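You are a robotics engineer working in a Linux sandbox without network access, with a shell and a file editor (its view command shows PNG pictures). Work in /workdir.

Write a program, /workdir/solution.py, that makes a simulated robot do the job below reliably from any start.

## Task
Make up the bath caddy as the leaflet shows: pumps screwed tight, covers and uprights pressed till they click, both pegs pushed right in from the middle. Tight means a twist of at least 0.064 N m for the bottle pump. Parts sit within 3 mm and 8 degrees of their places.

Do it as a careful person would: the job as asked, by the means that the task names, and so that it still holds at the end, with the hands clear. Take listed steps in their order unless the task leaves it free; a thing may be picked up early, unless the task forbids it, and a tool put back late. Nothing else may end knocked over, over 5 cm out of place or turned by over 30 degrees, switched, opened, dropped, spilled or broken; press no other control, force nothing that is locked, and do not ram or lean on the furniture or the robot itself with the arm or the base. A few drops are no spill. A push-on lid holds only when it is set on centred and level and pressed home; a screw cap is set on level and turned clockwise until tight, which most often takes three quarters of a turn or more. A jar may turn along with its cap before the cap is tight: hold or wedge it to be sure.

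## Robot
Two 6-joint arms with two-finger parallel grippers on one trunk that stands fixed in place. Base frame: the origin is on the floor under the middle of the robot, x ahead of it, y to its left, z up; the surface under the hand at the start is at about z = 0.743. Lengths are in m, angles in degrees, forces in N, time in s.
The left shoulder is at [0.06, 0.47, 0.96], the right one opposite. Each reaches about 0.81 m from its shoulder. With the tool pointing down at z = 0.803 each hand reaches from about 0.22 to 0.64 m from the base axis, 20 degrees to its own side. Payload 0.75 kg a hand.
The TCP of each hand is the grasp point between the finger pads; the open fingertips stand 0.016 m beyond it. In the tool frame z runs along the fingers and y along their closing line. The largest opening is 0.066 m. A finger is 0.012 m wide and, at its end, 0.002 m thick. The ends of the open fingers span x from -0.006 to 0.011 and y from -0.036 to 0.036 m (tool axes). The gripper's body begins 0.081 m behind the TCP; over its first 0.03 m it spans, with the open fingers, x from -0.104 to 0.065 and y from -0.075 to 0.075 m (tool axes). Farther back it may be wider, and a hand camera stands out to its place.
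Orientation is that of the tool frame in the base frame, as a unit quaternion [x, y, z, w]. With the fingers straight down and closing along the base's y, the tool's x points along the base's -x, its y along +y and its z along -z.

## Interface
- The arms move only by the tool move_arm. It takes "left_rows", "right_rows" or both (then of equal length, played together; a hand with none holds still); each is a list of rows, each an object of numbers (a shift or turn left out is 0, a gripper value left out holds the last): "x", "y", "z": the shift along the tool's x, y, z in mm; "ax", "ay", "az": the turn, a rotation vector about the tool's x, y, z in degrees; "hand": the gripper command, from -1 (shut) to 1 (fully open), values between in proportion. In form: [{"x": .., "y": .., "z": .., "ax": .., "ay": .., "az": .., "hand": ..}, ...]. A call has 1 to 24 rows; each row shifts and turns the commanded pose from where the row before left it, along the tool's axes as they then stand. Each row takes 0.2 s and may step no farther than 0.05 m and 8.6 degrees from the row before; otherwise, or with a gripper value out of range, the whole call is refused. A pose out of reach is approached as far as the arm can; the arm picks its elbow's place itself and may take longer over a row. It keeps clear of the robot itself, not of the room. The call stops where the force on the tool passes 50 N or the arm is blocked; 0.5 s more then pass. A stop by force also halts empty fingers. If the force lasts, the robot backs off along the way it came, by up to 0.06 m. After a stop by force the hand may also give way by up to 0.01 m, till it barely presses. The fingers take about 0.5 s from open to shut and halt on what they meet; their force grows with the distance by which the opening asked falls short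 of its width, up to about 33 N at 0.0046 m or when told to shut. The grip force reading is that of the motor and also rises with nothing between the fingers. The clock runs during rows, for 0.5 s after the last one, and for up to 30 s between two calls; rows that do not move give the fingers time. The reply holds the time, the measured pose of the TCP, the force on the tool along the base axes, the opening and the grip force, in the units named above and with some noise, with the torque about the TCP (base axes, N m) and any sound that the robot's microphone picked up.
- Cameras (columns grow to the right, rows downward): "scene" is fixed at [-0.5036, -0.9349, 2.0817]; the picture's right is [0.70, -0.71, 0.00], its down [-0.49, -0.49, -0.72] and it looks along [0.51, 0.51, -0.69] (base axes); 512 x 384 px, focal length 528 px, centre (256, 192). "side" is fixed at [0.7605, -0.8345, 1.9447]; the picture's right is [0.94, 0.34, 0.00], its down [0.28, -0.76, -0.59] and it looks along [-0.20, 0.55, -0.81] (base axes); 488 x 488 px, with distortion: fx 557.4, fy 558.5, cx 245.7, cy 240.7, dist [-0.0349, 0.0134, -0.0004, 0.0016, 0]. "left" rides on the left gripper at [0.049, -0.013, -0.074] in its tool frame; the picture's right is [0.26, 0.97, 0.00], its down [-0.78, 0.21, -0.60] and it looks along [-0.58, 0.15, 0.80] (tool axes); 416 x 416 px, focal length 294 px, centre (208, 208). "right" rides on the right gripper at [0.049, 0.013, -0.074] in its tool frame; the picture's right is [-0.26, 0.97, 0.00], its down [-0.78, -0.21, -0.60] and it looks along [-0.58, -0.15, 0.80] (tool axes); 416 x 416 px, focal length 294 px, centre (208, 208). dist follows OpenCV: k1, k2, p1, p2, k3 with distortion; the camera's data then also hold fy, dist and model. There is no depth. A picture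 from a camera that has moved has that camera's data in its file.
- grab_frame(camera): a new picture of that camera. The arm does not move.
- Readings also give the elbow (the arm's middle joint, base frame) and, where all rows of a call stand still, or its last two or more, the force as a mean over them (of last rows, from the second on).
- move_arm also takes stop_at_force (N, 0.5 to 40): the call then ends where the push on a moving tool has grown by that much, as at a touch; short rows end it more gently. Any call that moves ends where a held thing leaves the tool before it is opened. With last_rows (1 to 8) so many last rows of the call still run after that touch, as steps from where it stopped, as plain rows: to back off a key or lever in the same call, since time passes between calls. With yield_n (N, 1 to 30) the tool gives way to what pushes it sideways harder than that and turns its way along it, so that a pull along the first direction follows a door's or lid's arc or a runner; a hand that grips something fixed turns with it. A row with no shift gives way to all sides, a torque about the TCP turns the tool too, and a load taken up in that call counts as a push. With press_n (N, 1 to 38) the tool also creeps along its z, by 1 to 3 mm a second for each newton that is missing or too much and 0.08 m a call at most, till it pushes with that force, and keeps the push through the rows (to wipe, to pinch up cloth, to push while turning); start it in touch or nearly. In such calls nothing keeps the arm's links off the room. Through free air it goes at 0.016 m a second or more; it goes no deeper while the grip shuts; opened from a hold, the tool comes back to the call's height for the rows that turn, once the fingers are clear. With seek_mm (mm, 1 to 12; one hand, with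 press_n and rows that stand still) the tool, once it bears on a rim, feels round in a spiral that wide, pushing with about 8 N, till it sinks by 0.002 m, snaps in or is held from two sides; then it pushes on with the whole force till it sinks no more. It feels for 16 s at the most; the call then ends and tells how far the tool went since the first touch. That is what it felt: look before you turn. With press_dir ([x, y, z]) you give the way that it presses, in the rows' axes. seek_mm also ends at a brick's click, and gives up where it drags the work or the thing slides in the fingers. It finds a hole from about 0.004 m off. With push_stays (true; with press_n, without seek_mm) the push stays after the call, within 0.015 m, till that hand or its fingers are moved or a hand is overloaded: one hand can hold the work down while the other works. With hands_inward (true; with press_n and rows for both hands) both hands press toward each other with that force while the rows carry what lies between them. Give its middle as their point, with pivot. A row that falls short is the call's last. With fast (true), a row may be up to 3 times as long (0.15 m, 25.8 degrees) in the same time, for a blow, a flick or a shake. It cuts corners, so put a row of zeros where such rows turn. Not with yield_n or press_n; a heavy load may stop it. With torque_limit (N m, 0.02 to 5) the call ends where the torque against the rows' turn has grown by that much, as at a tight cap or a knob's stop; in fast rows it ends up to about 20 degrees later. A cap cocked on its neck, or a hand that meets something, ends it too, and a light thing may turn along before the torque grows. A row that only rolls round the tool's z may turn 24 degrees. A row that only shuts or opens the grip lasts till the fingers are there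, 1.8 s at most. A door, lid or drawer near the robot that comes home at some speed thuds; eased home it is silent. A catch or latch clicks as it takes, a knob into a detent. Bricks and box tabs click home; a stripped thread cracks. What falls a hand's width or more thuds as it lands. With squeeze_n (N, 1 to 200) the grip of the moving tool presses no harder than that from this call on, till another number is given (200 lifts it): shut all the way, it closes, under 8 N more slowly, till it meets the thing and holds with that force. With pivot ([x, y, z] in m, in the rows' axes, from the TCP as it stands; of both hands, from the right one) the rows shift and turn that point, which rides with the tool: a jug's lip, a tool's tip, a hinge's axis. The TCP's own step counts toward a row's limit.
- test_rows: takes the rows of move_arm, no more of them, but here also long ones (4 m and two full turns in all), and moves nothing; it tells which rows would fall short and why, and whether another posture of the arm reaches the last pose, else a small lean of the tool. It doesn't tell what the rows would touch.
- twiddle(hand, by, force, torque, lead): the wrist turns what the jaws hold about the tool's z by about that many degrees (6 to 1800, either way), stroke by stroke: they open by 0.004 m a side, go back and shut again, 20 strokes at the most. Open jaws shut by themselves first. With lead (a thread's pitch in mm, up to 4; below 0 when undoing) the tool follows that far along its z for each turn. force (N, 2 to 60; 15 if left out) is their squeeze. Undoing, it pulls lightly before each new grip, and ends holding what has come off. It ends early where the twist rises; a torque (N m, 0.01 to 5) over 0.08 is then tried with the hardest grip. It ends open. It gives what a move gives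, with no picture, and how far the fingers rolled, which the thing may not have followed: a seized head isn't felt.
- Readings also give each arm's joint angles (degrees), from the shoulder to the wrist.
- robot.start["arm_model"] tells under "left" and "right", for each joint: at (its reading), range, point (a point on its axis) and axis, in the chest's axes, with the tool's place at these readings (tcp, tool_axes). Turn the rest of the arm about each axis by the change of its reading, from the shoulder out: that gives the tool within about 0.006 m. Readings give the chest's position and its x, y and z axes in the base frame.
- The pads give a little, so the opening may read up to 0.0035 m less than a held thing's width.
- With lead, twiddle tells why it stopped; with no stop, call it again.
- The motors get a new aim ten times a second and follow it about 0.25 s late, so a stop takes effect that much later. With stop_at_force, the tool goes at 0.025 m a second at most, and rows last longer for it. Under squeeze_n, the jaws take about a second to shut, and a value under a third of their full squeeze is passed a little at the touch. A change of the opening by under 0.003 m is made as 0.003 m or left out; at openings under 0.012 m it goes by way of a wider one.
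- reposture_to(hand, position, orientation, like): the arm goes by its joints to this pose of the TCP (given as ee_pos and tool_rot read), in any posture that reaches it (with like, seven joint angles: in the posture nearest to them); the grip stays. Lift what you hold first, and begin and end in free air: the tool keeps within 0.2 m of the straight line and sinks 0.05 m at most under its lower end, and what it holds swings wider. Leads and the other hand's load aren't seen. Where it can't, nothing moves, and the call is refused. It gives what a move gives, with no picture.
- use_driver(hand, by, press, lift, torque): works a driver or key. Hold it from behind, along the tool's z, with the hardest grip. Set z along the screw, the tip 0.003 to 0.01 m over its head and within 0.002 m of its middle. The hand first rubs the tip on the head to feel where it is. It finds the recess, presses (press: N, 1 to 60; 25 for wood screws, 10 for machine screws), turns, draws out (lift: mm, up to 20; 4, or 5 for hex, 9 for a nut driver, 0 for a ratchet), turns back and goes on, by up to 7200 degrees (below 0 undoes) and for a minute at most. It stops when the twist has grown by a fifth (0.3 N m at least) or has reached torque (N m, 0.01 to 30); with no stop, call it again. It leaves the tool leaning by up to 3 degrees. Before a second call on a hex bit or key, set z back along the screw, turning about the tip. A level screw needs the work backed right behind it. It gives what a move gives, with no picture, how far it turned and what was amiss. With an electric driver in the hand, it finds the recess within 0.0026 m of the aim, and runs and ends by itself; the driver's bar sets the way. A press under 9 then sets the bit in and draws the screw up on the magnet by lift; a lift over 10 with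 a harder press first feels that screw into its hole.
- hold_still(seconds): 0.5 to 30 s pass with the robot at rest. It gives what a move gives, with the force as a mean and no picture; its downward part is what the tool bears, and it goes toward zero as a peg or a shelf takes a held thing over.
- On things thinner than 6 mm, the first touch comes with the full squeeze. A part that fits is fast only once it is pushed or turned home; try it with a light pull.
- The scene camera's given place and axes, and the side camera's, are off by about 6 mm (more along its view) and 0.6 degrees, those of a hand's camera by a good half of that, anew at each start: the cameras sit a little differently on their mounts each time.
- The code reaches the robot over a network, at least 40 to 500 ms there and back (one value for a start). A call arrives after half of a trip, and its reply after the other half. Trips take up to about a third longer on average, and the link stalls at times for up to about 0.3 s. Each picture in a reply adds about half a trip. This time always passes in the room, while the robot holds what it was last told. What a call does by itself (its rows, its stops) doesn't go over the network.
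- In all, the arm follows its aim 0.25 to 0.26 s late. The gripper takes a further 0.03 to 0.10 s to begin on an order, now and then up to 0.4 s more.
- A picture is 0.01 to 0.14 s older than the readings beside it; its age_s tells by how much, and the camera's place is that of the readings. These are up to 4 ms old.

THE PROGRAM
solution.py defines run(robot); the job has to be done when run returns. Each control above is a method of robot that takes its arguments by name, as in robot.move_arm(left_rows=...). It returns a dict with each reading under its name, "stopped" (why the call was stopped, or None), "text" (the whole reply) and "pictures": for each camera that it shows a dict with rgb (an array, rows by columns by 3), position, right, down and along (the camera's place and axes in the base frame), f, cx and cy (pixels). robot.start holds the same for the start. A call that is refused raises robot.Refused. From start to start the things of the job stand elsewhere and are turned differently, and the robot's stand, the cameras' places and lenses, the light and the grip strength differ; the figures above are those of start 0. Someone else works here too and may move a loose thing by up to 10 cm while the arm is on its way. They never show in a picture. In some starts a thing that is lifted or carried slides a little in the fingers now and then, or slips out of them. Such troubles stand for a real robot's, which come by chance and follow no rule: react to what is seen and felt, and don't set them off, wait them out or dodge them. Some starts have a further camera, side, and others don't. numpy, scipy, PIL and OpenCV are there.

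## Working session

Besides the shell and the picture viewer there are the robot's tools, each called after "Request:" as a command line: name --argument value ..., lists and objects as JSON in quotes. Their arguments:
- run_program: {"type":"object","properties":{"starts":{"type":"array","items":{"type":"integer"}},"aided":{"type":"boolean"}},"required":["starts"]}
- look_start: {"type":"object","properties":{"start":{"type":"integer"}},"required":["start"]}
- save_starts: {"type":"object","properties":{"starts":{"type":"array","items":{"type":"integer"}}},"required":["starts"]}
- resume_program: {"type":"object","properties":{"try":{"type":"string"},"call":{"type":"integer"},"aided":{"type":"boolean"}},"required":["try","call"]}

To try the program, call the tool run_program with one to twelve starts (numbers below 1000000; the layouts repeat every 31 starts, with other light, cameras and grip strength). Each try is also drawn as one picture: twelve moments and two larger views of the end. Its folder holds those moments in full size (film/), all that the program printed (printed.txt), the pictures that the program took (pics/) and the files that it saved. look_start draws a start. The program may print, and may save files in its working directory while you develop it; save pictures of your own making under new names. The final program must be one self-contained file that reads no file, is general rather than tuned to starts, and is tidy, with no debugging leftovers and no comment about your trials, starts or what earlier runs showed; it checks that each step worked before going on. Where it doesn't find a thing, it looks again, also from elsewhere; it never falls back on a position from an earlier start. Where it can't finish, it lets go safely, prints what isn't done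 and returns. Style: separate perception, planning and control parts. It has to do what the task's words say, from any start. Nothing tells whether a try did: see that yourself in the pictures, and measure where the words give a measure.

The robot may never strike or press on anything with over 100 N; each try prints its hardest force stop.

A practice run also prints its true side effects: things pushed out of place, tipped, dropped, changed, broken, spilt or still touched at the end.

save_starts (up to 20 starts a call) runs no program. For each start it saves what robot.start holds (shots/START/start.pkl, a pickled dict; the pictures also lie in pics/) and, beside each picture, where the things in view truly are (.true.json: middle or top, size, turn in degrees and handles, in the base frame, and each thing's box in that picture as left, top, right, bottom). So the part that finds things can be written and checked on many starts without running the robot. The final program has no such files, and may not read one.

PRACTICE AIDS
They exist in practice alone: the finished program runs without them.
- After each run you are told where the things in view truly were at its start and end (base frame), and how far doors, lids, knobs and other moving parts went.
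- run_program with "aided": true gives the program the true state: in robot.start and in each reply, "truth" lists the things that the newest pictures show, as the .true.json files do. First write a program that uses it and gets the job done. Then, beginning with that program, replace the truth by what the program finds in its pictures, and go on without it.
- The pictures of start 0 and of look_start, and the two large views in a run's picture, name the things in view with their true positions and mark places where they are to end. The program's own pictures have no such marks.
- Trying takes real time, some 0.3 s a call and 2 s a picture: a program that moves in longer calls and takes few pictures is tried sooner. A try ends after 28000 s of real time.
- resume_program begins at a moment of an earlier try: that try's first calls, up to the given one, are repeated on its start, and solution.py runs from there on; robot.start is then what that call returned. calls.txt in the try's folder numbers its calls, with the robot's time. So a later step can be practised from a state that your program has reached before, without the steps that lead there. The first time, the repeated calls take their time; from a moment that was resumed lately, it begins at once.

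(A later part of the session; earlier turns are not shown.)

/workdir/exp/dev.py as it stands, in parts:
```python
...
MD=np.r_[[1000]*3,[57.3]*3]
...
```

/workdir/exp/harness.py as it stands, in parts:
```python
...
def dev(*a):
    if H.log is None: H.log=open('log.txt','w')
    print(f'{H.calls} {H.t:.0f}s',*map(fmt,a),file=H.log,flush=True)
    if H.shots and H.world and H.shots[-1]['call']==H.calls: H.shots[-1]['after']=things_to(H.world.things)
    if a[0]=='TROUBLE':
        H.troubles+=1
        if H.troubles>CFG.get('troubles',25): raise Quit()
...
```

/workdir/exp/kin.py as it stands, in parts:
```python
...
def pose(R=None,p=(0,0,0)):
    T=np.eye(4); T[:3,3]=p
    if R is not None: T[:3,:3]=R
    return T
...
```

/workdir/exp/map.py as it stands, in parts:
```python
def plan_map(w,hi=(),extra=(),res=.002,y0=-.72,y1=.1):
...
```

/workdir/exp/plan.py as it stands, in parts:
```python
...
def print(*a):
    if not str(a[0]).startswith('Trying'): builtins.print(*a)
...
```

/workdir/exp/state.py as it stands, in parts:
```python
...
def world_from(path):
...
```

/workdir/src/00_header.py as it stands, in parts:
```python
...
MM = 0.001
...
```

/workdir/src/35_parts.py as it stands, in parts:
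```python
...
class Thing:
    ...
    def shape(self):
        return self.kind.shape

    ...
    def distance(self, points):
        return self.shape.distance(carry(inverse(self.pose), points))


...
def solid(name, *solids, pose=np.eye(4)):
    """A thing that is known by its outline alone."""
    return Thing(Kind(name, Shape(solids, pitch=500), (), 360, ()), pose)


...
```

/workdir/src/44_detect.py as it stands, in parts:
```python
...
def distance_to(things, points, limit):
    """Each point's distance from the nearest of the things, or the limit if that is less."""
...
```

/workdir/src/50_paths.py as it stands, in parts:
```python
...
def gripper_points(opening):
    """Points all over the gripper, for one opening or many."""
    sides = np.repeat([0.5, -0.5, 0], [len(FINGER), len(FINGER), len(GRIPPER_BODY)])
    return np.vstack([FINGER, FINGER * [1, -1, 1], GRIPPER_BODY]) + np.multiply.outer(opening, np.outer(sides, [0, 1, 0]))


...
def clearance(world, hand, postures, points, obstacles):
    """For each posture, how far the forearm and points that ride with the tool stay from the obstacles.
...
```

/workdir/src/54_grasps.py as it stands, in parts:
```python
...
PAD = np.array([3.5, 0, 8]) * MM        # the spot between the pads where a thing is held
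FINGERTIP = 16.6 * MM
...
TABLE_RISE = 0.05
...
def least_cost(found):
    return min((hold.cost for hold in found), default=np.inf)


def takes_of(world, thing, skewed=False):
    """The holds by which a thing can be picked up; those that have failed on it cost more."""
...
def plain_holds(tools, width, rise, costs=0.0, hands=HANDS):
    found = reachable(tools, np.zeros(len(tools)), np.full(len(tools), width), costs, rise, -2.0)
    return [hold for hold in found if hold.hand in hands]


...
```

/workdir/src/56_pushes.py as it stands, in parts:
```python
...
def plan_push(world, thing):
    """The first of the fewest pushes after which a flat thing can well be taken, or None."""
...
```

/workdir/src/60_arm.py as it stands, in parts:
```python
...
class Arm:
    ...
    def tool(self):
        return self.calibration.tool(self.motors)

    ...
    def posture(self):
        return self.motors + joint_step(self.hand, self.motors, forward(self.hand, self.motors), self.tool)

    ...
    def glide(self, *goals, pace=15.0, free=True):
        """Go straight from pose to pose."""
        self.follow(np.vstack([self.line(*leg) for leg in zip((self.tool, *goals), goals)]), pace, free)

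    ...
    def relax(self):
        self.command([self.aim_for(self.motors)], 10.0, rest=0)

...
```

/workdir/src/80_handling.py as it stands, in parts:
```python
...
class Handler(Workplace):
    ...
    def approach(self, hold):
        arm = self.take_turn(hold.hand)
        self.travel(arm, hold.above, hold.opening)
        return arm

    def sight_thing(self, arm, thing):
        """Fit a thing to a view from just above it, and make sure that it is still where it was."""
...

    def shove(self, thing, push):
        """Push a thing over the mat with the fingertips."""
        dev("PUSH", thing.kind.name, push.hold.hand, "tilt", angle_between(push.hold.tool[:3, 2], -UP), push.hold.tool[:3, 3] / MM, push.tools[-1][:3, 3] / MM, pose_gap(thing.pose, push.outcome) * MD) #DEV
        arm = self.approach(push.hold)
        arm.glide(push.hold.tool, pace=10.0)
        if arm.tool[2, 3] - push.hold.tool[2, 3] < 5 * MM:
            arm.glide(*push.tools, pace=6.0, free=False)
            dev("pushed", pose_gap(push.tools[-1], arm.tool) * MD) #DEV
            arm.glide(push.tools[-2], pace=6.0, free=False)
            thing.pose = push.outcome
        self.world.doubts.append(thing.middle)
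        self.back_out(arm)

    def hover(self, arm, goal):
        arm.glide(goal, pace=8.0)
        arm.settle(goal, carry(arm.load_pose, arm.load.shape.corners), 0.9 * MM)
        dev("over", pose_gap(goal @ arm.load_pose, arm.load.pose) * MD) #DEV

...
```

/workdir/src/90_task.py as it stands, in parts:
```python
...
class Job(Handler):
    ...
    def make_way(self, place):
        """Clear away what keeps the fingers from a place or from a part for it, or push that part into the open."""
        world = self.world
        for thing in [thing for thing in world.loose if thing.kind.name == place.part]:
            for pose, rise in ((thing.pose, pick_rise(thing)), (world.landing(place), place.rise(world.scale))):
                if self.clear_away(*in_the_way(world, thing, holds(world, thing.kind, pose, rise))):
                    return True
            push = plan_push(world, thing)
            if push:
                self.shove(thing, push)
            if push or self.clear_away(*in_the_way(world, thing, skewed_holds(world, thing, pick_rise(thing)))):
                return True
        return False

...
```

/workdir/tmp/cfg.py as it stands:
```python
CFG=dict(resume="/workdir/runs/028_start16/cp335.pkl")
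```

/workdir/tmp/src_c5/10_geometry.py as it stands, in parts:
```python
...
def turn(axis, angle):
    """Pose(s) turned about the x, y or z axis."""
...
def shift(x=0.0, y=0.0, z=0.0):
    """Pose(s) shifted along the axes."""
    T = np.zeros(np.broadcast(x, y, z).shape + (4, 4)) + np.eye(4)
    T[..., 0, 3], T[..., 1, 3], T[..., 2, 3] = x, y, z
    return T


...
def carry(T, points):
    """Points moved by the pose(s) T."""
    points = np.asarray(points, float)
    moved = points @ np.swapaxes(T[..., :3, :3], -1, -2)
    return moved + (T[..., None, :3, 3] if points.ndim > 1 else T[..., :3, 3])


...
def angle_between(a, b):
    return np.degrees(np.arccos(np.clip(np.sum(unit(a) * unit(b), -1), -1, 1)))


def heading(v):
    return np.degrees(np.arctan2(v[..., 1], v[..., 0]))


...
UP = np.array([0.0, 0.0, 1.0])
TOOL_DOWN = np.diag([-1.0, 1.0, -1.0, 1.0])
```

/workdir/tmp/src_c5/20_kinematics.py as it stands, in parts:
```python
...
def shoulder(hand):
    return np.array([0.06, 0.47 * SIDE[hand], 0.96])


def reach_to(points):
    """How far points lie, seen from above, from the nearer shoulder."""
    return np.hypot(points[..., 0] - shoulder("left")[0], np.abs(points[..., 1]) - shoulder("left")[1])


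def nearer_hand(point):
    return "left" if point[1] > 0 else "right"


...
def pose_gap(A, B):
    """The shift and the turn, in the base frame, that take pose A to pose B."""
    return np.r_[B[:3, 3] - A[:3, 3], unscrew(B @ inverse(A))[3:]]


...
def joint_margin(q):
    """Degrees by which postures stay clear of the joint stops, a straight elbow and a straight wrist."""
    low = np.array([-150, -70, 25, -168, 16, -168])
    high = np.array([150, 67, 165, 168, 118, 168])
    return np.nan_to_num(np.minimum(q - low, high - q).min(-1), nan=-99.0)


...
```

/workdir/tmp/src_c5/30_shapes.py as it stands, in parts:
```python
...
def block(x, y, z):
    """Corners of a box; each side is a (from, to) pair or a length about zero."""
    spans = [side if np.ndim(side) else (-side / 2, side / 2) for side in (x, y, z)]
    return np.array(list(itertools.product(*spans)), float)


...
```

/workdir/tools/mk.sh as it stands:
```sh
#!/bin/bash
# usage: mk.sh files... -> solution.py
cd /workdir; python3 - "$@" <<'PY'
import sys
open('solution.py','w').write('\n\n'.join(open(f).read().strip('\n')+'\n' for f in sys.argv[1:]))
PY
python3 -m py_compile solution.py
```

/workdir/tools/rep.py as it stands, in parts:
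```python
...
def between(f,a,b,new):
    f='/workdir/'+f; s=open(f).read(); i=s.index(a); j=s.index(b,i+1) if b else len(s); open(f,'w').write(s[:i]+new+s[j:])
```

View /workdir/tmp/m.png

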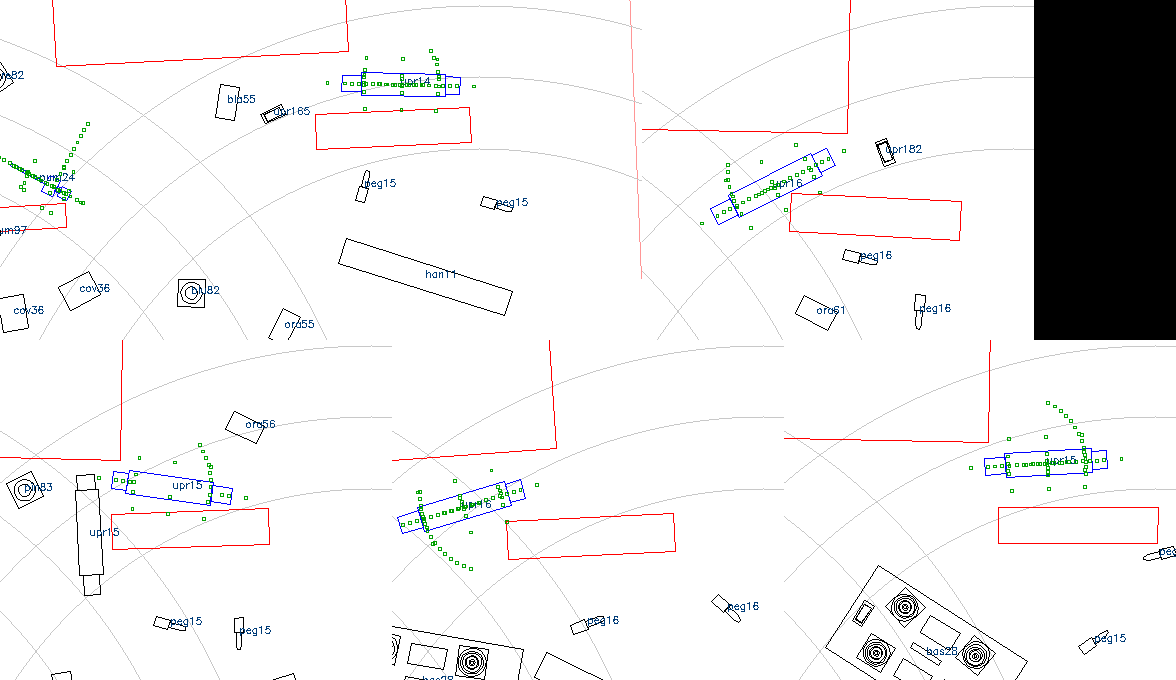

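```bash
cd /workdir && cat src/35_parts.py; sed -n 1,200p src/20_kinematics.py | head -130
```

```text
# ======================================================================================================
# The kit, drawn in millimetres at its nominal size; each part's z points up as it sits in the caddy
# ======================================================================================================

@dataclass(eq=False)
class Rest:
    """A way in which a thing can lie or stand."""
    attitude: np.ndarray = field(default_factory=shift)
    period: float = 360     # it looks the same again after this turn about the vertical; 0 if it is round
    lift: float = 0         # height of its lowest point over the table
    hidden: float = 0       # height up to which a rack may hide it
    firm: bool = True       # whether a flat face fixes its height and tilt


@dataclass(eq=False)
class Pinch:
    """A place where the fingers can take a thing."""
    point: tuple
    axis: str               # the thing's axis along which the fingers close
    width: float
    cost: float = 0.0
    spin: float = 0.0       # turn of that axis about the thing's z
    sunk: bool = False      # whether the fingers reach it through pockets


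@dataclass(eq=False)
class Kind:
    """A sort of thing: how it looks, how it can lie and how it is held."""
    name: str
    shape: Shape
    colours: tuple
    period: float           # it is the same again after this turn about its z; 0 if it is round
    rests: tuple
    pinches: tuple = ()
    squeeze: float = 200


@dataclass(eq=False)
class Thing:
    kind: Kind
    pose: np.ndarray
    rest: Rest = None
    score: float = 0.0      # how well the pictures last bore it out
    place: "Place" = None   # where it sits, once it is part of the caddy

    @property
    def shape(self):
        return self.kind.shape

    @property
    def middle(self):
        return carry(self.pose, self.shape.middle)

    @property
    def corners(self):
        return carry(self.pose, self.shape.corners)

    def distance(self, points):
        return self.shape.distance(carry(inverse(self.pose), points))


def alike(kind, pose):
    """The poses in which a thing fills the same space in the same way."""
    return pose @ turn("z", np.arange(0, 360, kind.period or 15))


def solid(name, *solids, pose=np.eye(4)):
    """A thing that is known by its outline alone."""
    return Thing(Kind(name, Shape(solids, pitch=500), (), 360, ()), pose)


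def base_kind():
    rims = [rim(0, 0, 49.8, 9.5, 26)]
    for s in (-1, 1):
        rims += [rim(108 * s, 0, 13, 27, 26), rim(0, 38 * s, 51.8, 29.7, 26)]
        rims += [rim(62 * s, 38 * t, 43.8, 43.8, 26) for t in (-1, 1)]
    shape = Shape([block(256.3, 140.3, (0, 28))], rims, 6)
    return Kind("base", shape, ("wood",), 360, (Rest(period=180),), (Pinch((0, 0, 19), "y", 46.3, sunk=True),))


def pump_rack_kind():
    holes = [rim(x, 0, 9.5, 9.5, 66) for _, x in SLOTS["pump rack"]]
    shape = Shape([block(250.5, 36.2, (0, 66))], holes, 6)
    return Kind("pump rack", shape, ("wood", "brown", "orange"), 180, (Rest(period=180),))


def token_rack_kind():
    slots = [rim(-85, 0, 14.5, 28.4, 25.5), rim(-20, 0, 14.5, 28.4, 25.5), rim(65, 0, 52, 12.4, 25.5)]
    shape = Shape([block(230.3, 52.2, (0, 25.7))], slots, 6)
    return Kind("token rack", shape, ("wood", "brown", "orange"), 360, (Rest(),))


def token_kind():
    shape = Shape([np.vstack([block(48, 8, (0, 58)), block(2, 8, (58, 69.7))])], pitch=3)
    rests = (Rest(period=180, lift=4, hidden=28, firm=False), Rest(turn("x", 90)))
    pinches = (Pinch((0, 0, 52), "y", 8), Pinch((0, 0, 44), "x", 48, 1.0), Pinch((0, 5, 44), "x", 48, 1.6))
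    return Kind("token", shape, ("orange", "yellow", "brown", "red", "wood"), 180, rests, pinches)


def soap_kind(colour):
    rests = (Rest(period=180), Rest(turn("x", 90), 180), Rest(turn("y", 90), 180))
    pinches = (Pinch((0, 0, 44), "y", 28), Pinch((0, 0, 44), "x", 49.8, 0.4))
    return Kind(f"{colour} soap", Shape([block(49.8, 28, (0, 59.4))]), (colour,), 180, rests, pinches, 18)


def bottle_kind(colour):
    shape = Shape([block(41, 41, (0, 65.7)), drum(31.5, 65.7, 73.7), drum(18.4, 73.7, 87.8)], [circle(12.2, 87.8)])
    pinches = (Pinch((0, 0, 52), "y", 42), Pinch((0, 0, 60), "y", 42, 0.5),
               *(Pinch((0, 0, 83), "y", 18.4, 2.0, spin) for spin in range(0, 90, 15)))
    return Kind(f"{colour} bottle", shape, (colour,), 90, (Rest(period=90), Rest(turn("x", 90))), pinches, 18)


def pump_kind():
    shape = Shape([drum(4.2, 0, 59), drum(26.4, 59, 76.2), drum(8.2, 76.2, 83), drum(16, 83, 97.2)], pitch=3)
    rests = (Rest(period=0, lift=6.5, hidden=66, firm=False), Rest(turn("y", 91), firm=False),
             Rest(turn("y", 104), firm=False))
    pinches = (Pinch((0, 0, 68.5), "y", 26), Pinch((0, 0, 72), "y", 26, 0.4),
               *(Pinch((0, 0, z), "y", 4.2, 4.5 - z / 20) for z in (8, 25, 42)))
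    return Kind("pump", shape, ("white",), 0, rests, pinches, 18)


def cover_kind():
    rests = (Rest(period=0), Rest(turn("y", 90), 180))
    pinches = tuple(Pinch((0, 0, z), "y", 38.2, cost) for z, cost in ((36, 0), (24, 0.4), (11, 1.5)))
    return Kind("cover", Shape([drum(38.6, 0, 50.4)]), ("white",), 0, rests, pinches, 11)


def upright_kind():
    hole = [np.c_[np.full(4, 5.8 * s), rim(0, 163.6, 9.5, 9.3, 0)[::s, :2]] for s in (-1, 1)]
    shape = Shape([block(11.7, 26.1, (0, 22)), block(15.8, 34.2, (22, 147)), block(11.6, 24.2, (147, 176.5))], hole, 3)
    rests = (Rest(turn("y", 90)), Rest(period=180, hidden=28, firm=False), Rest(turn("x", 90)))
    pinches = (*(Pinch((0, 0, z), "y", 34, abs(z - 110) / 50) for z in (35, 62, 90, 115, 137)),
               Pinch((0, 0, 130), "x", 16), Pinch((0, 0, 10), "y", 26, 3), Pinch((0, 0, 165), "y", 24, 2))
    return Kind("upright", shape, ("wood",), 180, rests, pinches)


def handle_kind():
    slots = [rim(108 * s, 0, 13.4, 25.2, 11.8) for s in (-1, 1)]
    pinches = tuple(Pinch((x, 0, 6.5), "y", 38, abs(x) / 30) for x in (0, -25, 25))
    return Kind("handle", Shape([block(260, 38, (0, 11.8))], slots, 5), ("brown",), 180, (Rest(period=180),), pinches)


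def peg_kind():
    shank = np.vstack([block((0, 18.3), 8.1, (0, 8)), block((18.3, 24.9), 4.1, (0, 4))])
    shape = Shape([block((-21.8, 0), 13.9, (0, 16.2)), shank], pitch=2)
    rests = (Rest(), Rest(turn("x", 90)), Rest(turn("x", -90)), Rest(turn("x", 180)))
    return Kind("peg", shape, ("red",), 360, rests, (Pinch((-14, 0, 11), "y", 14), Pinch((-12, 0, 8), "z", 16.2)))


SLOTS = {"pump rack": [("pump", 65.2 * i) for i in (-1.5, -0.5, 0.5, 1.5)],
         "token rack": [("upright", -85), ("upright", -20), ("token", 65)]}
KINDS = {kind.name: kind for kind in (
    base_kind(), pump_rack_kind(), token_rack_kind(), handle_kind(),
    *map(bottle_kind, ("yellow", "green", "pink", "blue")), *map(soap_kind, ("black", "orange")),
    upright_kind(), token_kind(), peg_kind(), cover_kind(), pump_kind())}
COUNT = {"upright": 2, "peg": 2, "pump": 4, "cover": 4}


@dataclass(eq=False)
class Place:
    """Where the leaflet puts a part: x runs along the base to the right, y to its back."""
    part: str
    position: tuple
    gates: tuple            # heights over the landing at which the part has to enter something on its way down
    host: str = "base"      # what it goes into or onto
    fastening: str = ""
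    spin: float = 0
    proud: float = 0        # how much higher it lands than it sits once it is screwed or pressed home
    short: float = 0        # how far back along its own x it lands, to be slid home from there

    def __str__(self):
        x, y, _ = np.sign(self.position).astype(int)
        return " ".join(filter(None, [("", "back", "front")[y], ("", "right", "left")[x], self.part]))

    @property
    def slack(self):
        """How far, along its own axes, the part may be short of its seat for its fastening to take it home."""
        return np.array([-20, 0, 0] if self.short else [0, 0, 6.5 * bool(self.fastening)]) * MM

    def seat(self, scale):
        return shift(*np.array(self.position) * MM * scale) @ turn("z", self.spin)

    def rise(self, scale):
        """From how high over its landing the part comes straight down."""
        return (max(self.gates, default=18) * scale + 18) * MM


BOTTLE_POCKETS = {"blue": (-62, 38), "pink": (62, 38), "green": (-62, -38), "yellow": (62, -38)}
LEAFLET = (
    [Place("token", (0, 0, 6.3), (22,))],
    [Place("black soap", (0, -38, 6.3), (22,)), Place("orange soap", (0, 38, 6.3), (22,))],
    [Place(f"{colour} bottle", (*pocket, 6.3), (22,)) for colour, pocket in BOTTLE_POCKETS.items()],
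    [Place("pump", (*pocket, 21), (67, 8), "bottle", "screw", proud=6) for pocket in BOTTLE_POCKETS.values()],
    [Place("cover", (*pocket, 74.2), (43, 22), "bottle", "press", proud=0.8) for pocket in BOTTLE_POCKETS.values()],
    [Place("upright", (108 * s, 0, 6), (21,), "base", "press", proud=1) for s in (-1, 1)],
    [Place("handle", (0, 0, 153), (30,), "upright")],
    [Place("peg", (102.2 * s, 0, 164.8), (), "upright", "squeeze", spin=90 - 90 * s, short=31) for s in (-1, 1)],
)


def finger_solids(opening):
    """The two fingers in the tool frame (mm), for an opening in metres."""
    sections = [block(x, y, (z, z)) for x, y, z in (
        ((-1.5, 8.5), (0, 1.2), 16.6), ((-17, 16.5), (3.5, 19.5), -24), ((-26, 29), (5.5, 26), -44),
        ((-29, 29), (5.5, 26), -56), ((-22, 22), (5.5, 26), -73))]
    pieces = [np.vstack(pair) + [0, opening / MM / 2, 0] for pair in zip(sections, sections[1:])]
    return [piece * [1, s, 1] for piece in pieces for s in (-1, 1)]
# ======================================================================================================
# Arm model
# ======================================================================================================

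UPPER_ARM = (0.05955, 0.3)
FOREARM = 0.3
WRIST_TO_TCP = 0.1997
JOINT_AXES = "zyyxyx"
LINKS = (shift(), shift(), shift(UPPER_ARM[0], 0, UPPER_ARM[1]) @ turn("y", -90), shift(FOREARM), shift(), shift(),
         shift(WRIST_TO_TCP) @ turn("y", 90))
JOINT_SIGNS = {"left": np.array([-1, 1, 1, -1, 1, -1]), "right": np.ones(6)}


def shoulder(hand):
    return np.array([0.06, 0.47 * SIDE[hand], 0.96])


def reach_to(points):
    """How far points lie, seen from above, from the nearer shoulder."""
    return np.hypot(points[..., 0] - shoulder("left")[0], np.abs(points[..., 1]) - shoulder("left")[1])


def nearer_hand(point):
    return "left" if point[1] > 0 else "right"


def link_frames(hand, q, errors=(np.eye(4),) * 6):
    """The frames in which the six joints turn, then the tool's, for one posture or many."""
    q = np.asarray(q, float)
    T, frames = shift(*shoulder(hand)), []
    for i, axis in enumerate(JOINT_AXES):
        frames.append(T @ (LINKS[i] @ errors[i]))
        T = frames[-1] @ turn(axis, q[..., i])
    return frames + [T @ LINKS[6]]


def forward(hand, q):
    return link_frames(hand, q)[-1]


def joint_axes(hand, q):
    """A point on each joint's axis, the axes' directions, and the tool's pose."""
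    frames = link_frames(hand, q)
    points = np.array([frame[:3, 3] for frame in frames[:6]])
    axes = np.array([frame[:3, "xyz".index(axis)] for frame, axis in zip(frames, JOINT_AXES)])
    return points, axes, frames[6]


def jacobian(hand, q):
    """The tool's shift (m) and turn (rad) in the base frame for a degree of each joint."""
    points, axes, tool = joint_axes(hand, q)
    return np.radians(np.vstack([np.cross(axes, tool[:3, 3] - points).T, axes.T]))


def pose_gap(A, B):
    """The shift and the turn, in the base frame, that take pose A to pose B."""
    return np.r_[B[:3, 3] - A[:3, 3], unscrew(B @ inverse(A))[3:]]


def joint_step(hand, q, A, B):
    """The small change of posture q that moves the tool from A to B."""
    return np.linalg.lstsq(jacobian(hand, q), pose_gap(A, B), rcond=1e-3)[0]


def posture(hand, T):
    """Joint angles, elbow up, for tool pose(s); NaN where out of reach."""
    upper = np.hypot(*UPPER_ARM)
    crank = np.degrees(np.arctan2(*UPPER_ARM))
    wrist = T[..., :3, 3] - T[..., :3, 2] * WRIST_TO_TCP - shoulder(hand)
    span = np.linalg.norm(wrist, axis=-1)
    with np.errstate(invalid="ignore"):
        rise = np.arccos((upper ** 2 + span ** 2 - FOREARM ** 2) / (2 * upper * span))
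        bend = np.arccos((upper ** 2 + FOREARM ** 2 - span ** 2) / (2 * upper * FOREARM))
    q0 = heading(wrist)
    q1 = np.degrees(np.arctan2(np.hypot(wrist[..., 0], wrist[..., 1]), wrist[..., 2]) - rise) - crank
    q2 = 180 - np.degrees(bend) + crank
    M = turn("y", 90 - q1 - q2) @ turn("z", -q0) @ T @ turn("y", -90)
    q3 = np.degrees(np.arctan2(M[..., 1, 0], -M[..., 2, 0]))
    q4 = np.degrees(np.arccos(np.clip(M[..., 0, 0], -1, 1)))
    q5 = np.degrees(np.arctan2(M[..., 0, 1], M[..., 0, 2]))
    return np.stack([q0, q1, q2, q3, q4, q5], -1)


def joint_margin(q):
    """Degrees by which postures stay clear of the joint stops, a straight elbow and a straight wrist."""
    low = np.array([-150, -70, 25, -168, 16, -168])
    high = np.array([150, 67, 165, 168, 118, 168])
    return np.nan_to_num(np.minimum(q - low, high - q).min(-1), nan=-99.0)


def steps_between(hand, postures):
    """The shifts (mm) and turns (degrees), along the tool's own axes, from each posture to the next."""
    poses = forward(hand, postures)
    steps = inverse(poses[:-1]) @ poses[1:]
    return steps[:, :3, 3] / MM, Rotation.from_matrix(steps[:, :3, :3]).as_rotvec(degrees=True)


def measure_path(hand, postures, stride, twist):
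    """A path's postures, close together, and how far along each is in steps of stride mm or twist degrees."""
    count = len(postures)
    postures = respace(postures, np.arange(count), np.linspace(0, count - 1, (count - 1) * (60 // count + 2) + 1))
    shifts, turns = (np.linalg.norm(steps, axis=1) for steps in steps_between(hand, postures))
    swings = np.maximum(turns, 0.7 * np.abs(np.diff(postures, axis=0)).max(1))
    return postures, np.r_[0, np.cumsum(np.maximum(shifts / stride, swings / twist) + 1e-9)]


def droop(hand, q):
    """Degrees by which the arm's own weight pulls its soft joints from their command."""
    points, axes, tool = joint_axes(hand, q)
    fore = points[3] - points[2]
    links = ((0.8, (points[1] + points[2]) / 2), (0.32, points[2] + 0.35 * fore), (0.41, points[2] + 0.85 * fore),
             (0.12, points[3] + 0.05 * tool[:3, 2]), (0.45, points[3] + 0.11 * tool[:3, 2] - 0.02 * tool[:3, 0]))
    torque = np.zeros(6)
    for count, (mass, centre) in enumerate(links, 2):
        torque[:count] += np.sum(axes * np.cross(centre - points, -9.81 * mass * UP), 1)[:count]
    return torque * [0, 0.17, 0.15, 1.0, 0.6, 0]


def pose_from(position, axes):
    T = shift(*position)
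    T[:3, :3] = axes.as_matrix()
    return T


def read_tool(hand, reply):
    return pose_from(reply[f"{hand}_ee_pos"], Rotation.from_quat(reply[f"{hand}_tool_rot"]))


def read_camera(picture):
    axes = np.array([picture["right"], picture["down"], picture["along"]]).T
```

```bash
cd /workdir && export OMP_NUM_THREADS=1 && cat > tmp/b.py <<'E'
exec(open('/workdir/exp/dev.py').read())
for z in (0.745,0.76,0.775):
  o=[]
  for r in np.arange(0.54,0.76,0.02):
    L=np.arange(0,80,1.)
    T=shift(0.06+r,-0.47,z)@turn('y',-L)@TOOL_DOWN@turn('z',180)@shift(-PAD[0],0,-FINGERTIP)
    T2=shift(0.06+r,-0.47,z)@turn('y',-L)@TOOL_DOWN@shift(-PAD[0],0,-FINGERTIP)
    q=posture('right',T); m=np.maximum(joint_margin(q),joint_margin(posture('right',T2)))
    o.append('%.2f:%s-%s'%(r,L[m>0][:1],L[m>0][-1:]))
  print(z,' '.join(o))
print(posture('right',shift(0.7,-0.47,z)@turn('y',-40)@TOOL_DOWN), (turn('y',-40)@TOOL_DOWN)[:3,:3].round(2))
E
python tmp/b.py; cat src/10_geometry.py | sed -n 1,90p; sed -n 60,111p src/30_shapes.py
```

```text
0.745 0.54:[0.]-[27.] 0.56:[0.]-[29.] 0.58:[0.]-[31.] 0.60:[3.]-[33.] 0.62:[9.]-[35.] 0.64:[14.]-[37.] 0.66:[20.]-[39.] 0.68:[27.]-[41.] 0.70:[34.]-[44.] 0.72:[43.]-[46.] 0.74:[]-[]
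0.76 0.54:[0.]-[28.] 0.56:[0.]-[30.] 0.58:[0.]-[32.] 0.60:[3.]-[34.] 0.62:[8.]-[35.] 0.64:[13.]-[37.] 0.66:[19.]-[40.] 0.68:[25.]-[42.] 0.70:[32.]-[44.] 0.72:[40.]-[47.] 0.74:[]-[]
0.775 0.54:[0.]-[29.] 0.56:[0.]-[31.] 0.58:[0.]-[33.] 0.60:[2.]-[35.] 0.62:[7.]-[36.] 0.64:[13.]-[38.] 0.66:[18.]-[40.] 0.68:[24.]-[43.] 0.70:[31.]-[45.] 0.72:[38.]-[48.] 0.74:[48.]-[51.]
[ 0.   50.5  75.64  0.   13.86  0.  ] [[-0.77  0.    0.64]
 [ 0.    1.    0.  ]
 [-0.64  0.   -0.77]]
# ======================================================================================================
# Geometry
# ======================================================================================================

def unit(v):
    v = np.asarray(v, float)
    return v / np.maximum(np.linalg.norm(v, axis=-1, keepdims=True), 1e-12)


def wrap(angle, period=360.0):
    return (angle + period / 2) % period - period / 2


def turn(axis, angle):
    """Pose(s) turned about the x, y or z axis."""
    angle = np.radians(angle)
    i = "xyz".index(axis)
    j, k = (i + 1) % 3, (i + 2) % 3
    T = np.zeros(np.shape(angle) + (4, 4))
    T[..., i, i] = T[..., 3, 3] = 1
    T[..., j, j] = T[..., k, k] = np.cos(angle)
    T[..., k, j] = np.sin(angle)
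    T[..., j, k] = -np.sin(angle)
    return T


def shift(x=0.0, y=0.0, z=0.0):
    """Pose(s) shifted along the axes."""
    T = np.zeros(np.broadcast(x, y, z).shape + (4, 4)) + np.eye(4)
    T[..., 0, 3], T[..., 1, 3], T[..., 2, 3] = x, y, z
    return T


def inverse(T):
    return np.linalg.inv(T)


def carry(T, points):
    """Points moved by the pose(s) T."""
    points = np.asarray(points, float)
    moved = points @ np.swapaxes(T[..., :3, :3], -1, -2)
    return moved + (T[..., None, :3, 3] if points.ndim > 1 else T[..., :3, 3])


def screw(x):
    """Pose from a shift (m) and a rotation vector (rad)."""
    T = shift(*x[:3])
    T[:3, :3] = Rotation.from_rotvec(x[3:]).as_matrix()
    return T


def unscrew(T):
    return np.r_[T[:3, 3], Rotation.from_matrix(T[:3, :3]).as_rotvec()]


def about(point, T):
    """The motion T carried out about a point instead of the origin."""
    return shift(*point) @ T @ shift(*-np.asarray(point))


def angle_between(a, b):
    return np.degrees(np.arccos(np.clip(np.sum(unit(a) * unit(b), -1), -1, 1)))


def heading(v):
    return np.degrees(np.arctan2(v[..., 1], v[..., 0]))


def swing(a, b):
    """The least turn that takes direction a to direction b."""
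    return screw(np.r_[0, 0, 0, unit(np.cross(a, b)) * np.radians(angle_between(a, b))])


def blend(A, B, shares):
    """Poses on the straight way from A to B."""
    step = unscrew(inverse(A) @ B)
    return np.array([A @ screw(step * share) for share in shares])


def respace(points, marks, wanted):
    """Points at the wanted marks along a polyline whose corners lie at the given marks."""
    return np.stack([np.interp(wanted, marks, column) for column in np.transpose(points)], 1)


UP = np.array([0.0, 0.0, 1.0])
TOOL_DOWN = np.diag([-1.0, 1.0, -1.0, 1.0])
        self.resize(1.0)

    @staticmethod
    def _hull_edges(hull):
        for i, (corners, neighbours) in enumerate(zip(hull.simplices, hull.neighbors)):
            for opposite, j in enumerate(neighbours):
                normals = hull.equations[[i, j], :3]
                if i < j and normals[0] @ normals[1] < 0.9995:
                    yield (*hull.points[np.delete(corners, opposite)], *normals)

    def _sample_edges(self, edges, pitch):
        rows = []
        for a, b, normal, other in edges:
            count = max(1, round(np.linalg.norm(b - a) / pitch))
            rows += [(a + (b - a) * (i + 0.5) / count, unit(b - a), normal, other) for i in range(count)]
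        points, tangents, normals, others = np.swapaxes(np.array(rows), 0, 1)
        bend = np.sum(normals * others, 1)
        mark = bend > 0.9999
        probes = [points + 0.3 * MM * unit(v) for v in (normals - others, others - normals, normals + others)]
        keep = mark | np.all([self.distance(probe) > 0 for probe in probes], 0)
        self.points, self.tangents = points[keep], tangents[keep]
        self.normals = np.stack([normals[keep], others[keep]])
        self.sharp = (mark | (bend < 0.6))[keep]

    def resize(self, factor):
        self.points, self.core, self.skin = self.points * factor, self.core * factor, self.skin * factor
        self.planes = self.planes * [1, 1, 1, factor]
        self.solids = [corners * factor for corners in self.solids]
        self.corners = np.vstack(self.solids)
        self.middle = (self.corners.min(0) + self.corners.max(0)) / 2
        self.radius = np.linalg.norm(self.corners - self.middle, axis=1).max()

    def distance(self, points):
        """A lower bound of each point's distance from the shape, negative inside."""
        heights = points @ self.planes[:, :3].T + self.planes[:, 3]
        return np.maximum.reduceat(heights, self.first_plane, -1).min(-1)

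    def hides(self, points, eye):
        """Which of the points the shape hides from the eye."""
        start = points @ self.planes[:, :3].T + self.planes[:, 3]
        slope = self.planes[:, :3] @ eye + self.planes[:, 3] - start + 1e-12
        crossing = -start / slope
        enter = np.maximum.reduceat(np.where(slope < 0, crossing, 0), self.first_plane, 1)
        leave = np.minimum.reduceat(np.where(slope > 0, crossing, 1), self.first_plane, 1)
        return (np.maximum(enter, 0) < np.minimum(leave, 1)).any(1)

    def edges_facing(self, eye):
        """Indices of the edge points that face the eye, and which of them lie on an outline."""
        front = np.sum(self.normals * unit(eye - self.points), -1)
        outline = (front[0] > 0) != (front[1] > 0)
        index = np.flatnonzero(outline | (self.sharp & (front.min(0) > 0.15)))
        return index, outline[index]
```

```bash
cd /workdir && cat src/48_world.py
```

```text
# ======================================================================================================
# Perception: what is known of the scene
# ======================================================================================================

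class World:
    """The table, the things on it, the kit's size and the arms' errors."""

    def __init__(self, start):
        self.calibration = {
            hand: Calibration(hand, inverse(read_tool(hand, start)) @ read_camera(start["pictures"][hand]))
            for hand in HANDS}
        self.table, self.scale = 0.743, 1.0
        self.base = self.mat = None
        self.things, self.mat_colours = [], {}
        self.doubts = []                # spots round which the scene may have changed
        self.failures = Counter()       # by kind, hand and grasp
        self.rng = np.random.default_rng(0)

    @property
    def fixtures(self):
        return [thing for thing in self.things if not thing.kind.pinches]

    @property
    def caddy(self):
        return [self.base] + [thing for thing in self.things if thing.place]

    @property
    def loose(self):
        return self.others(*self.fixtures, *self.caddy)

    def named(self, name):
        return [thing for thing in self.things if thing.kind.name == name]

    def others(self, *things):
        return [thing for thing in self.things if thing not in things]

    def lacking(self, kind):
        return COUNT.get(kind.name, 1) - len(self.named(kind.name))

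    def occupant(self, place):
        return next((thing for thing in self.things if thing.place is place), None)

    def hosts(self, place):
        """The parts of the caddy, other than the base, that a place lies on."""
        return [thing for thing in self.caddy[1:] if thing.kind.name.endswith(place.host)
                and (place.part == "handle" or np.allclose(thing.place.position[:2], place.position[:2], atol=10))]

    def seat(self, place):
        """The pose of a part that is home in its place, given how its hosts truly stand."""
        pose, hosts = self.base.pose @ place.seat(self.scale), self.hosts(place)
        if not hosts:
            return pose
        near_top = 0.92 * hosts[0].shape.corners[:, 2].max() * UP
        drawn = np.array([carry(self.base.pose @ host.place.seat(self.scale), near_top) for host in hosts])
        true = np.array([carry(host.pose, near_top) for host in hosts])
        spin = turn("z", heading(true[-1] - true[0]) - heading(drawn[-1] - drawn[0]))
        return shift(*(true - drawn).mean(0)[:2]) @ pose @ spin

    def landing(self, place):
        return self.seat(place) @ shift(-place.short * MM * self.scale, 0, place.proud * MM * self.scale)

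    def nearest_seat(self, place, pose, slack):
        """Of the poses that are short of a place's seat by up to the slack, the one nearest to a given pose."""
        seat = self.seat(place)
        return seat @ shift(*np.clip((inverse(seat) @ pose)[:3, 3], np.minimum(slack, 0), np.maximum(slack, 0)))

    def rescale(self, rise, factor):
        self.table += rise
        self.scale *= factor
        for kind in KINDS.values():
            kind.shape.resize(factor)
        for thing in self.things:
            thing.pose = shift(z=rise) @ thing.pose

    def ground(self, pitch):
        """Points all over the table, as far as it is known."""
        points = np.array([(x, y, self.table) for x in np.arange(0.24, 0.86, pitch) for y in np.arange(-0.66, 0.67, pitch)])
        return points[self.mat.distance(points) < 0] if self.mat else points

    @contextlib.contextmanager
    def including(self, thing):
        self.things.append(thing)
        try:
            yield
        finally:
            self.things.remove(thing)

    def lose(self, thing):
        self.doubts.append(thing.middle)
        if thing is not self.base:
            self.things.remove(thing)

    def take_stock(self, views):
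        """Calibrate the arms on the views of the whole table, and find everything in them."""
        refine_calibration(self, views)
        for hand in HANDS:
            self.mat_colours[hand] = mat_colour([view for view in views if view.hand == hand], self.table)
        for view in views:
            view.label(self.mat_colours[view.hand])
        grid = ColourGrid(views, self.table, self.things)
        self.mat = find_mat(grid)
        self.things += find_leaflet(grid)
        self.find_lacking(views)
        refine_calibration(self, views)
        for thing in self.others(*self.named("leaflet")):
            if confirm(thing, views, self.others(thing)) < 0.48:
                self.doubts.append(thing.middle)

    def find_lacking(self, views, area=WORK_AREA, floors=(0.0,)):
        """Look in the views for whatever belongs to the kit and has no known place."""
        grid = ColourGrid(views, self.table, self.things, area)
        for kind in filter(self.lacking, KINDS.values()):
            self.things += detect(self, grid, kind, self.lacking(kind), self.things, floors)
            if kind.name in ("handle", "upright"):
                grid = ColourGrid(views, self.table, self.things, area)

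    def update(self, views, covered):
        """Bring up to date the part of the table whose points the views cover."""
        def within(thing, margin):
            return np.linalg.norm((covered - thing.middle)[:, :2], axis=1).min() < margin

        if within(self.base, 0.08) and not self.refit_caddy(best_views(self.base, views, 5)):
            self.find_caddy(views)
        for thing in self.loose:
            if within(thing, 0.03) and confirm(thing, views, self.others(thing)) < 0.45:
                self.things.remove(thing)
        area = np.array([covered.min(0) - 0.15, covered.max(0) + 0.15])[:, :2]
        self.find_lacking(views, area, (0.0, self.base.shape.corners[:, 2].max()))

    def refit_caddy(self, views):
        """Fit the base and all that sits in it, as one body, to the views; returns whether they bear that out."""
        caddy, pose = self.caddy, self.base.pose
        level = shift(*pose[:2, 3], self.table) @ turn("z", heading(pose[:, 0]))
        move_together(caddy, level @ inverse(pose))
        self.base.score = track(caddy, views, self.others(*caddy), leeway(3, 1, 0.2, 1.5), leeway(8, spin=3), 0.58)
        if self.base.score < 0.44:
            move_together(caddy, level @ inverse(self.base.pose))
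        return self.base.score >= 0.44

    def align(self, view):
        """Move a view's camera by the little that makes it agree with the caddy."""
        caddy, before = self.caddy, self.base.pose
        fit_things(caddy, [view], self.others(*caddy), leeway(0.7, 0.7, 0.1, 0.2), (3, 2))
        back = before @ inverse(self.base.pose)
        move_together(caddy, back)
        view.place(back @ view.camera)

    def shows(self, views, place):
        """Whether the views take in enough of the caddy round a place."""
        spot = self.seat(place)[:2, 3]
        found = find_edges(views, self.caddy, self.things, 2)
        self.shown = sum(np.sum(np.linalg.norm(edges.linearised()[0][:, :2] - spot, axis=1) < 0.07) for edges in found) #DEV
        return sum(np.sum(np.linalg.norm(edges.linearised()[0][:, :2] - spot, axis=1) < 0.07) for edges in found) > 60

    def refit_seated(self, thing, views):
        """Fit a seated part, with what is fastened on top of it, within the play that its seat leaves."""
        stack = [thing] + [part for part in self.caddy[1:] if part.place.host == "bottle" and thing in self.hosts(part.place)]
        play = leeway(0.3, tilt=1, spin=1) if thing.kind.name == "upright" else leeway(1, spin=2)
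        fit_things(stack, views, self.others(*stack), play, (7, 4, 2), thing.pose)

    def find_caddy(self, views):
        """Look for the caddy anew by its outline on the mat."""
        base, caddy, others = self.base, self.caddy, self.others(*self.caddy)
        kind = replace(base.kind, colours=tuple({colour for thing in caddy for colour in thing.kind.colours}))
        proposals = propose(self, ColourGrid(views, self.table, others), kind, kind.rests[0], 0.0, others, 10)
        start, trials = base.pose, [(0.4, base.pose)]
        for _, proposal in proposals:
            pose = max(proposal.pose @ turn("z", [0, 180]), key=lambda pose: pose[:, 0] @ start[:, 0])
            move_together(caddy, pose @ inverse(base.pose))
            support = fit_things(caddy, best_views(base, views, 5), others, leeway(), (12, 9, 7, 5, 3, 2))
            trials.append((support, base.pose))
        move_together(caddy, max(trials, key=lambda trial: trial[0])[1] @ inverse(base.pose))

    def note_changes(self, view):
        """Put in doubt the places of loose things where a view shows the bare mat."""
        for thing in self.loose:
            if np.mean(view.room_at(carry(thing.pose, thing.shape.core)) > 1) > 0.7:
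                others = self.others(thing)
                if (colour_support(thing, [view], others)[1] > 0.6
                        and edge_support(find_edges([view], [thing], others, 3)) < 0.2):
                    self.doubts.append(thing.middle)
```

```bash
cd /workdir && export OMP_NUM_THREADS=1 && mv src/56_pushes.py tmp/56_pushes.py && cat > src/56_drags.py <<'E'
# ======================================================================================================
# Planning: dragging a flat thing to where it can be taken
# ======================================================================================================

DRAG_OPENING = 13 * MM
DRAG_GRID = 0.008 * np.moveaxis(np.mgrid[-30:31, -30:31, :1], 0, -1)[:, :, 0]


@dataclass
class Drag:
    hold: Hold              # where the fingertips come down on the thing
    tools: np.ndarray       # their way from there
    outcome: np.ndarray     # the pose that the thing should then have
    cost: float


def dragging_tools(hand, tips):
    """Tool poses with the fingertips at some points, leaning outward as far as the reach there needs."""
    lean = np.clip(300 * (reach_to(tips) - 0.575), 0, 60)
    return (shift(*tips.T) @ turn("z", heading(tips - shoulder(hand))) @ turn("y", -lean) @ TOOL_DOWN
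            @ shift(-8.5 * MM, 0, -FINGERTIP))


def cheapest_way(tolls, goals):
    """The cost and the shifts of the cheapest way from the middle of the grid to one of the goal cells."""
    strides = np.hypot(*np.mgrid[-1:2, -1:2])
    costs = np.where(goals, tolls, np.inf)
    for _ in range(2 * len(costs)):
        costs = np.minimum(costs, ndimage.grey_erosion(costs, structure=-strides) + tolls)
    padded, way = np.pad(costs, 1, constant_values=np.inf), [np.array(costs.shape) // 2]
    while costs[tuple(way[0])] < np.inf and not goals[tuple(way[-1])]:
        i, j = way[-1]
        way.append(way[-1] - 1 + np.unravel_index(np.argmin(padded[i:i + 3, j:j + 3] + strides), (3, 3)))
    return costs[tuple(way[0])], DRAG_GRID[tuple(np.transpose(way))]


def plan_drag(world, thing):
    """The best way to drag a flat thing, with the fingertips on its top, into the open and within reach; or None."""
    points, others, hand = carry(thing.pose, thing.shape.skin), world.others(thing), nearer_hand(thing.middle)
    top = points[points[:, 2] > points[:, 2].max() - MM]
    if top[0, 2] > world.table + 0.032 or not thing.rest.firm:
        return None
    lengthwise = thing.pose[:3, np.ptp(thing.shape.corners, axis=0).argmax()]
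    spots = top.mean(0) + np.outer([-0.4, 0, 0.4], np.ptp(top @ lengthwise) * lengthwise)
    outline = world.rng.choice(points, 120)
    gaps = np.array([distance_to(others, row[:, None] + outline, 0.02).min(1) for row in DRAG_GRID])
    tips = DRAG_GRID + spots[:, None, None]
    free = (gaps > min(distance_to(others, outline, 0.02).min() - MM, 2 * MM)) & (world.mat.distance(tips).max(0) < -0.01)
    goals = ((reach_to(tips) < 0.575) & (distance_to(others, tips, 0.05) > 0.042)).any(0)
    drags = []
    for spot, grid in zip(spots, tips):
        postures = posture(hand, dragging_tools(hand, grid[free]))
        rooms = [clearance(world, hand, some, gripper_points(DRAG_OPENING), others)
                 for some in np.array_split(np.nan_to_num(postures), 20)]
        tolls = np.full(free.shape, np.inf)
        tolls[free] = np.where((joint_margin(postures) > -1) & (np.concatenate(rooms) > 3 * MM), 0.1, np.inf)
        cost, way = cheapest_way(tolls + np.clip(3 - gaps / 0.005, 0, 3), goals)
        if len(way) > 2:
            tools = dragging_tools(hand, spot + np.vstack([way[0], (way[:-2] + way[1:-1] + way[2:]) / 3, way[-1]]))
            drags += [Drag(replace(hold, opening=DRAG_OPENING), tools, shift(*way[-1]) @ thing.pose, cost)
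                      for hold in plain_holds(tools[:1], DRAG_OPENING, 0.035)]
    return min(drags, key=lambda drag: drag.cost, default=None)
E
tools/ed <<'E'
between('src/80_handling.py','    def shove(self, thing, push):','    def hover(','''    def drag(self, thing, drag):
        """Stand the fingertips on a thing and drag it over the mat."""
        dev("DRAG", thing.kind.name, drag.hold.hand, "tilt", angle_between(drag.hold.tool[:3, 2], -UP), drag.hold.tool[:3, 3] / MM, pose_gap(thing.pose, drag.outcome) * MD) #DEV
        arm = self.approach(drag.hold)
        self.sight_thing(arm, thing)
        self.world.doubts.append(thing.middle)
        thing.pose = drag.outcome
        self.world.doubts.append(thing.middle)
        for tools in (drag.tools[:1], drag.tools[1:]):
            arm.glide(*shift(z=-5 * MM) @ tools, pace=7.0, free=False)
            dev("dragged", pose_gap(tools[-1], arm.tool) * MD) #DEV
        arm.relax()
        arm.glide(shift(z=TABLE_RISE) @ arm.tool)

''')
rep('src/90_task.py','''            push = plan_push(world, thing)
            if push:
                self.shove(thing, push)
            if push or''','''            drag = plan_drag(world, thing)
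            if drag:
                self.drag(thing, drag)
            if drag or''','or push that part','or drag that part')
E
grep -n "def hover" -B3 src/80_handling.py | head; cat tools/ed | head -30
cat > tmp/a.py <<'E'
exec(open('/workdir/exp/dev.py').read()); exec(open('/workdir/exp/map.py').read())
ims=[]
for f in ['011_start6/world','011_start7/world','011_start8/world','028_start14/cp901','028_start15/cp1104']:
    w=world_from(f'/workdir/runs/{f}.pkl'); hi=[]; ex=[]
    w.things=[t for t in w.things if t.place or t.kind.name.split()[-1] not in('token','base','soap','bottle','pump','cover') or '028' in f]
    for t in w.loose:
        if t.kind.name in('upright',) and not (takes_of(w,t) or takes_of(w,t,True)):
            hi.append(t); p0=t.pose
            t0=time.time(); p=plan_drag(w,t); print(f,t.kind.name,p and (round(angle_between(p.hold.tool[:3,2],-UP)),len(p.tools),p.cost),'%.1fs'%(time.time()-t0))
            if not p: break
            t.pose=p.outcome; ex.append(Thing(t.kind,t.pose)); ex+=[solid('x',block(4,4,4),pose=T@shift(PAD[0],0,FINGERTIP)) for T in [p.hold.tool,*p.tools]]
            print(least_cost(takes_of(w,t)))
            t.pose=p0
    ims.append(plan_map(w,hi,ex,y1=.1,y0=-.72 if 'start6' in f else -.55)[:260])
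cv2.imwrite('/workdir/tmp/m.png',np.hstack(ims))
E
python tmp/a.py
```

```text
156-        arm.relax()
157-        arm.glide(shift(z=TABLE_RISE) @ arm.tool)
158-
159:    def hover(self, arm, goal):
#!/bin/bash
# usage: tools/ed <<E  python using rep()/between()  E
cd /workdir; python3 -c "import sys; sys.path.insert(0,'/workdir/tools'); from rep import *; exec(sys.stdin.read())"
011_start6/world upright (34, 38, np.float64(42.90933091454794)) 0.1s
0.9890851818503306
011_start7/world upright (19, 23, np.float64(29.767508241604286)) 0.1s
1.0747316454220077
011_start8/world upright (34, 28, np.float64(40.37446088365333)) 0.1s
1.0981292621460492
028_start14/cp901 upright (36, 25, np.float64(39.20471417752531)) 0.2s
1.4949730809980255
028_start15/cp1104 upright (21, 32, np.float64(41.08732303481315)) 0.2s
1.520141310362825
```

View /workdir/tmp/m.png

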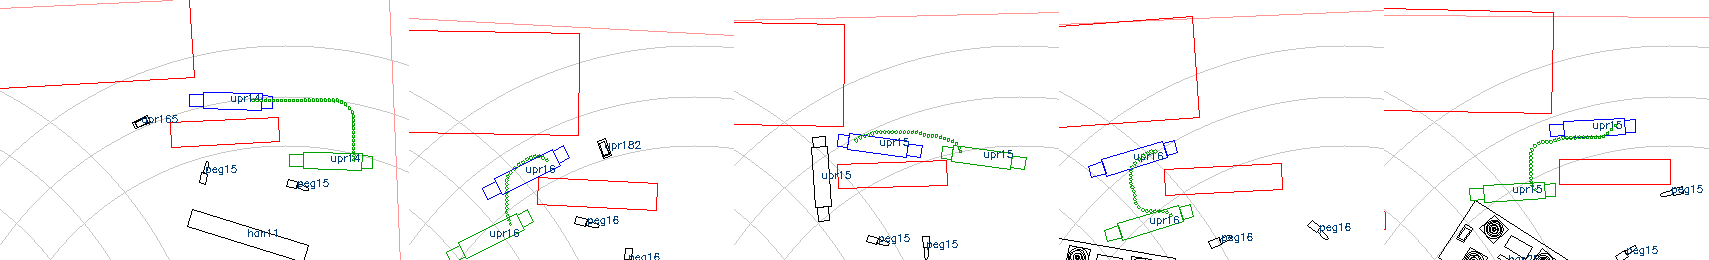

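```bash
cd /workdir && cat tools/dev.sh; cat tools/brief; cat tools/lg; ls runs/028_start14 | head -50; cat exp/devhead.py 2>/dev/null | head -60; ls exp tools
```

```text
#!/bin/bash
# usage: dev.sh 'dict(resume=..., stop=[...], troubles=..)' [extra file]
cd /workdir; echo "CFG=${1:-dict()}" > tmp/cfg.py; tools/mk.sh src/*.py exp/state.py tmp/cfg.py exp/harness.py $2
#!/bin/bash
# brief RUN : only troubles with the MOVE and header before them
awk '/=====/{h=$0;hp=0;next} /MOVE/{m=$0;mp=0;next} /TROUBLE|>>|Trace|Error|stuck|Not done|not done/{ if ($0 ~ /torque grew|heard: snap/) next; if(!hp){print h;hp=1}; if(!mp&&m!=""){print m;mp=1}; print}' /workdir/runs/$1/log.txt | cut -c1-170
#!/bin/bash
# lg RUN from to [grep -E pattern]
awk -v a=$2 -v b=$3 '$1>=a && $1<=b' /workdir/runs/$1/log.txt | cut -d' ' -f1,3- | cut -c1-120 | grep -E "${4:-.}" | grep -v "stops so far: [0-9]*, the hardest at [0-9]* N$"
calls.txt
cp113.pkl
cp129.pkl
cp1291.pkl
cp149.pkl
cp1684.pkl
cp170.pkl
cp194.pkl
cp215.pkl
cp236.pkl
cp287.pkl
cp316.pkl
cp372.pkl
cp427.pkl
cp482.pkl
cp620.pkl
cp662.pkl
cp701.pkl
cp742.pkl
cp788.pkl
cp901.pkl
ctl.pkl
film
film.png
log.txt
pics
printed.txt
shots.pkl
solution.py
world.pkl
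exp:
arm0.py
basefit.py
blue.py
colours.py
core0.py
cov.py
crops.py
ctl.py
ctl2.py
det.py
dev.py
dry.py
e1.py
e2.py
e3.py
e4.py
e5.py
e6.py
e7.py
e8.py
errfit.py
fake.py
grip.py
grip2.py
harness.py
kin.py
leaf.py
map.py
mat.py
mkcp.py
ortho.py
ov.py
pickviews.py
plan.py
poe.py
pv.py
pv2.py
shapefit.py
show.py
state.py
t0.py
t1.py
t2.py
t3.py
x1.py

tools:
brief
dev.sh
ed
lg
ls_truth.py
mk.sh
mont.py
pecks
rep.py
truth.py
```

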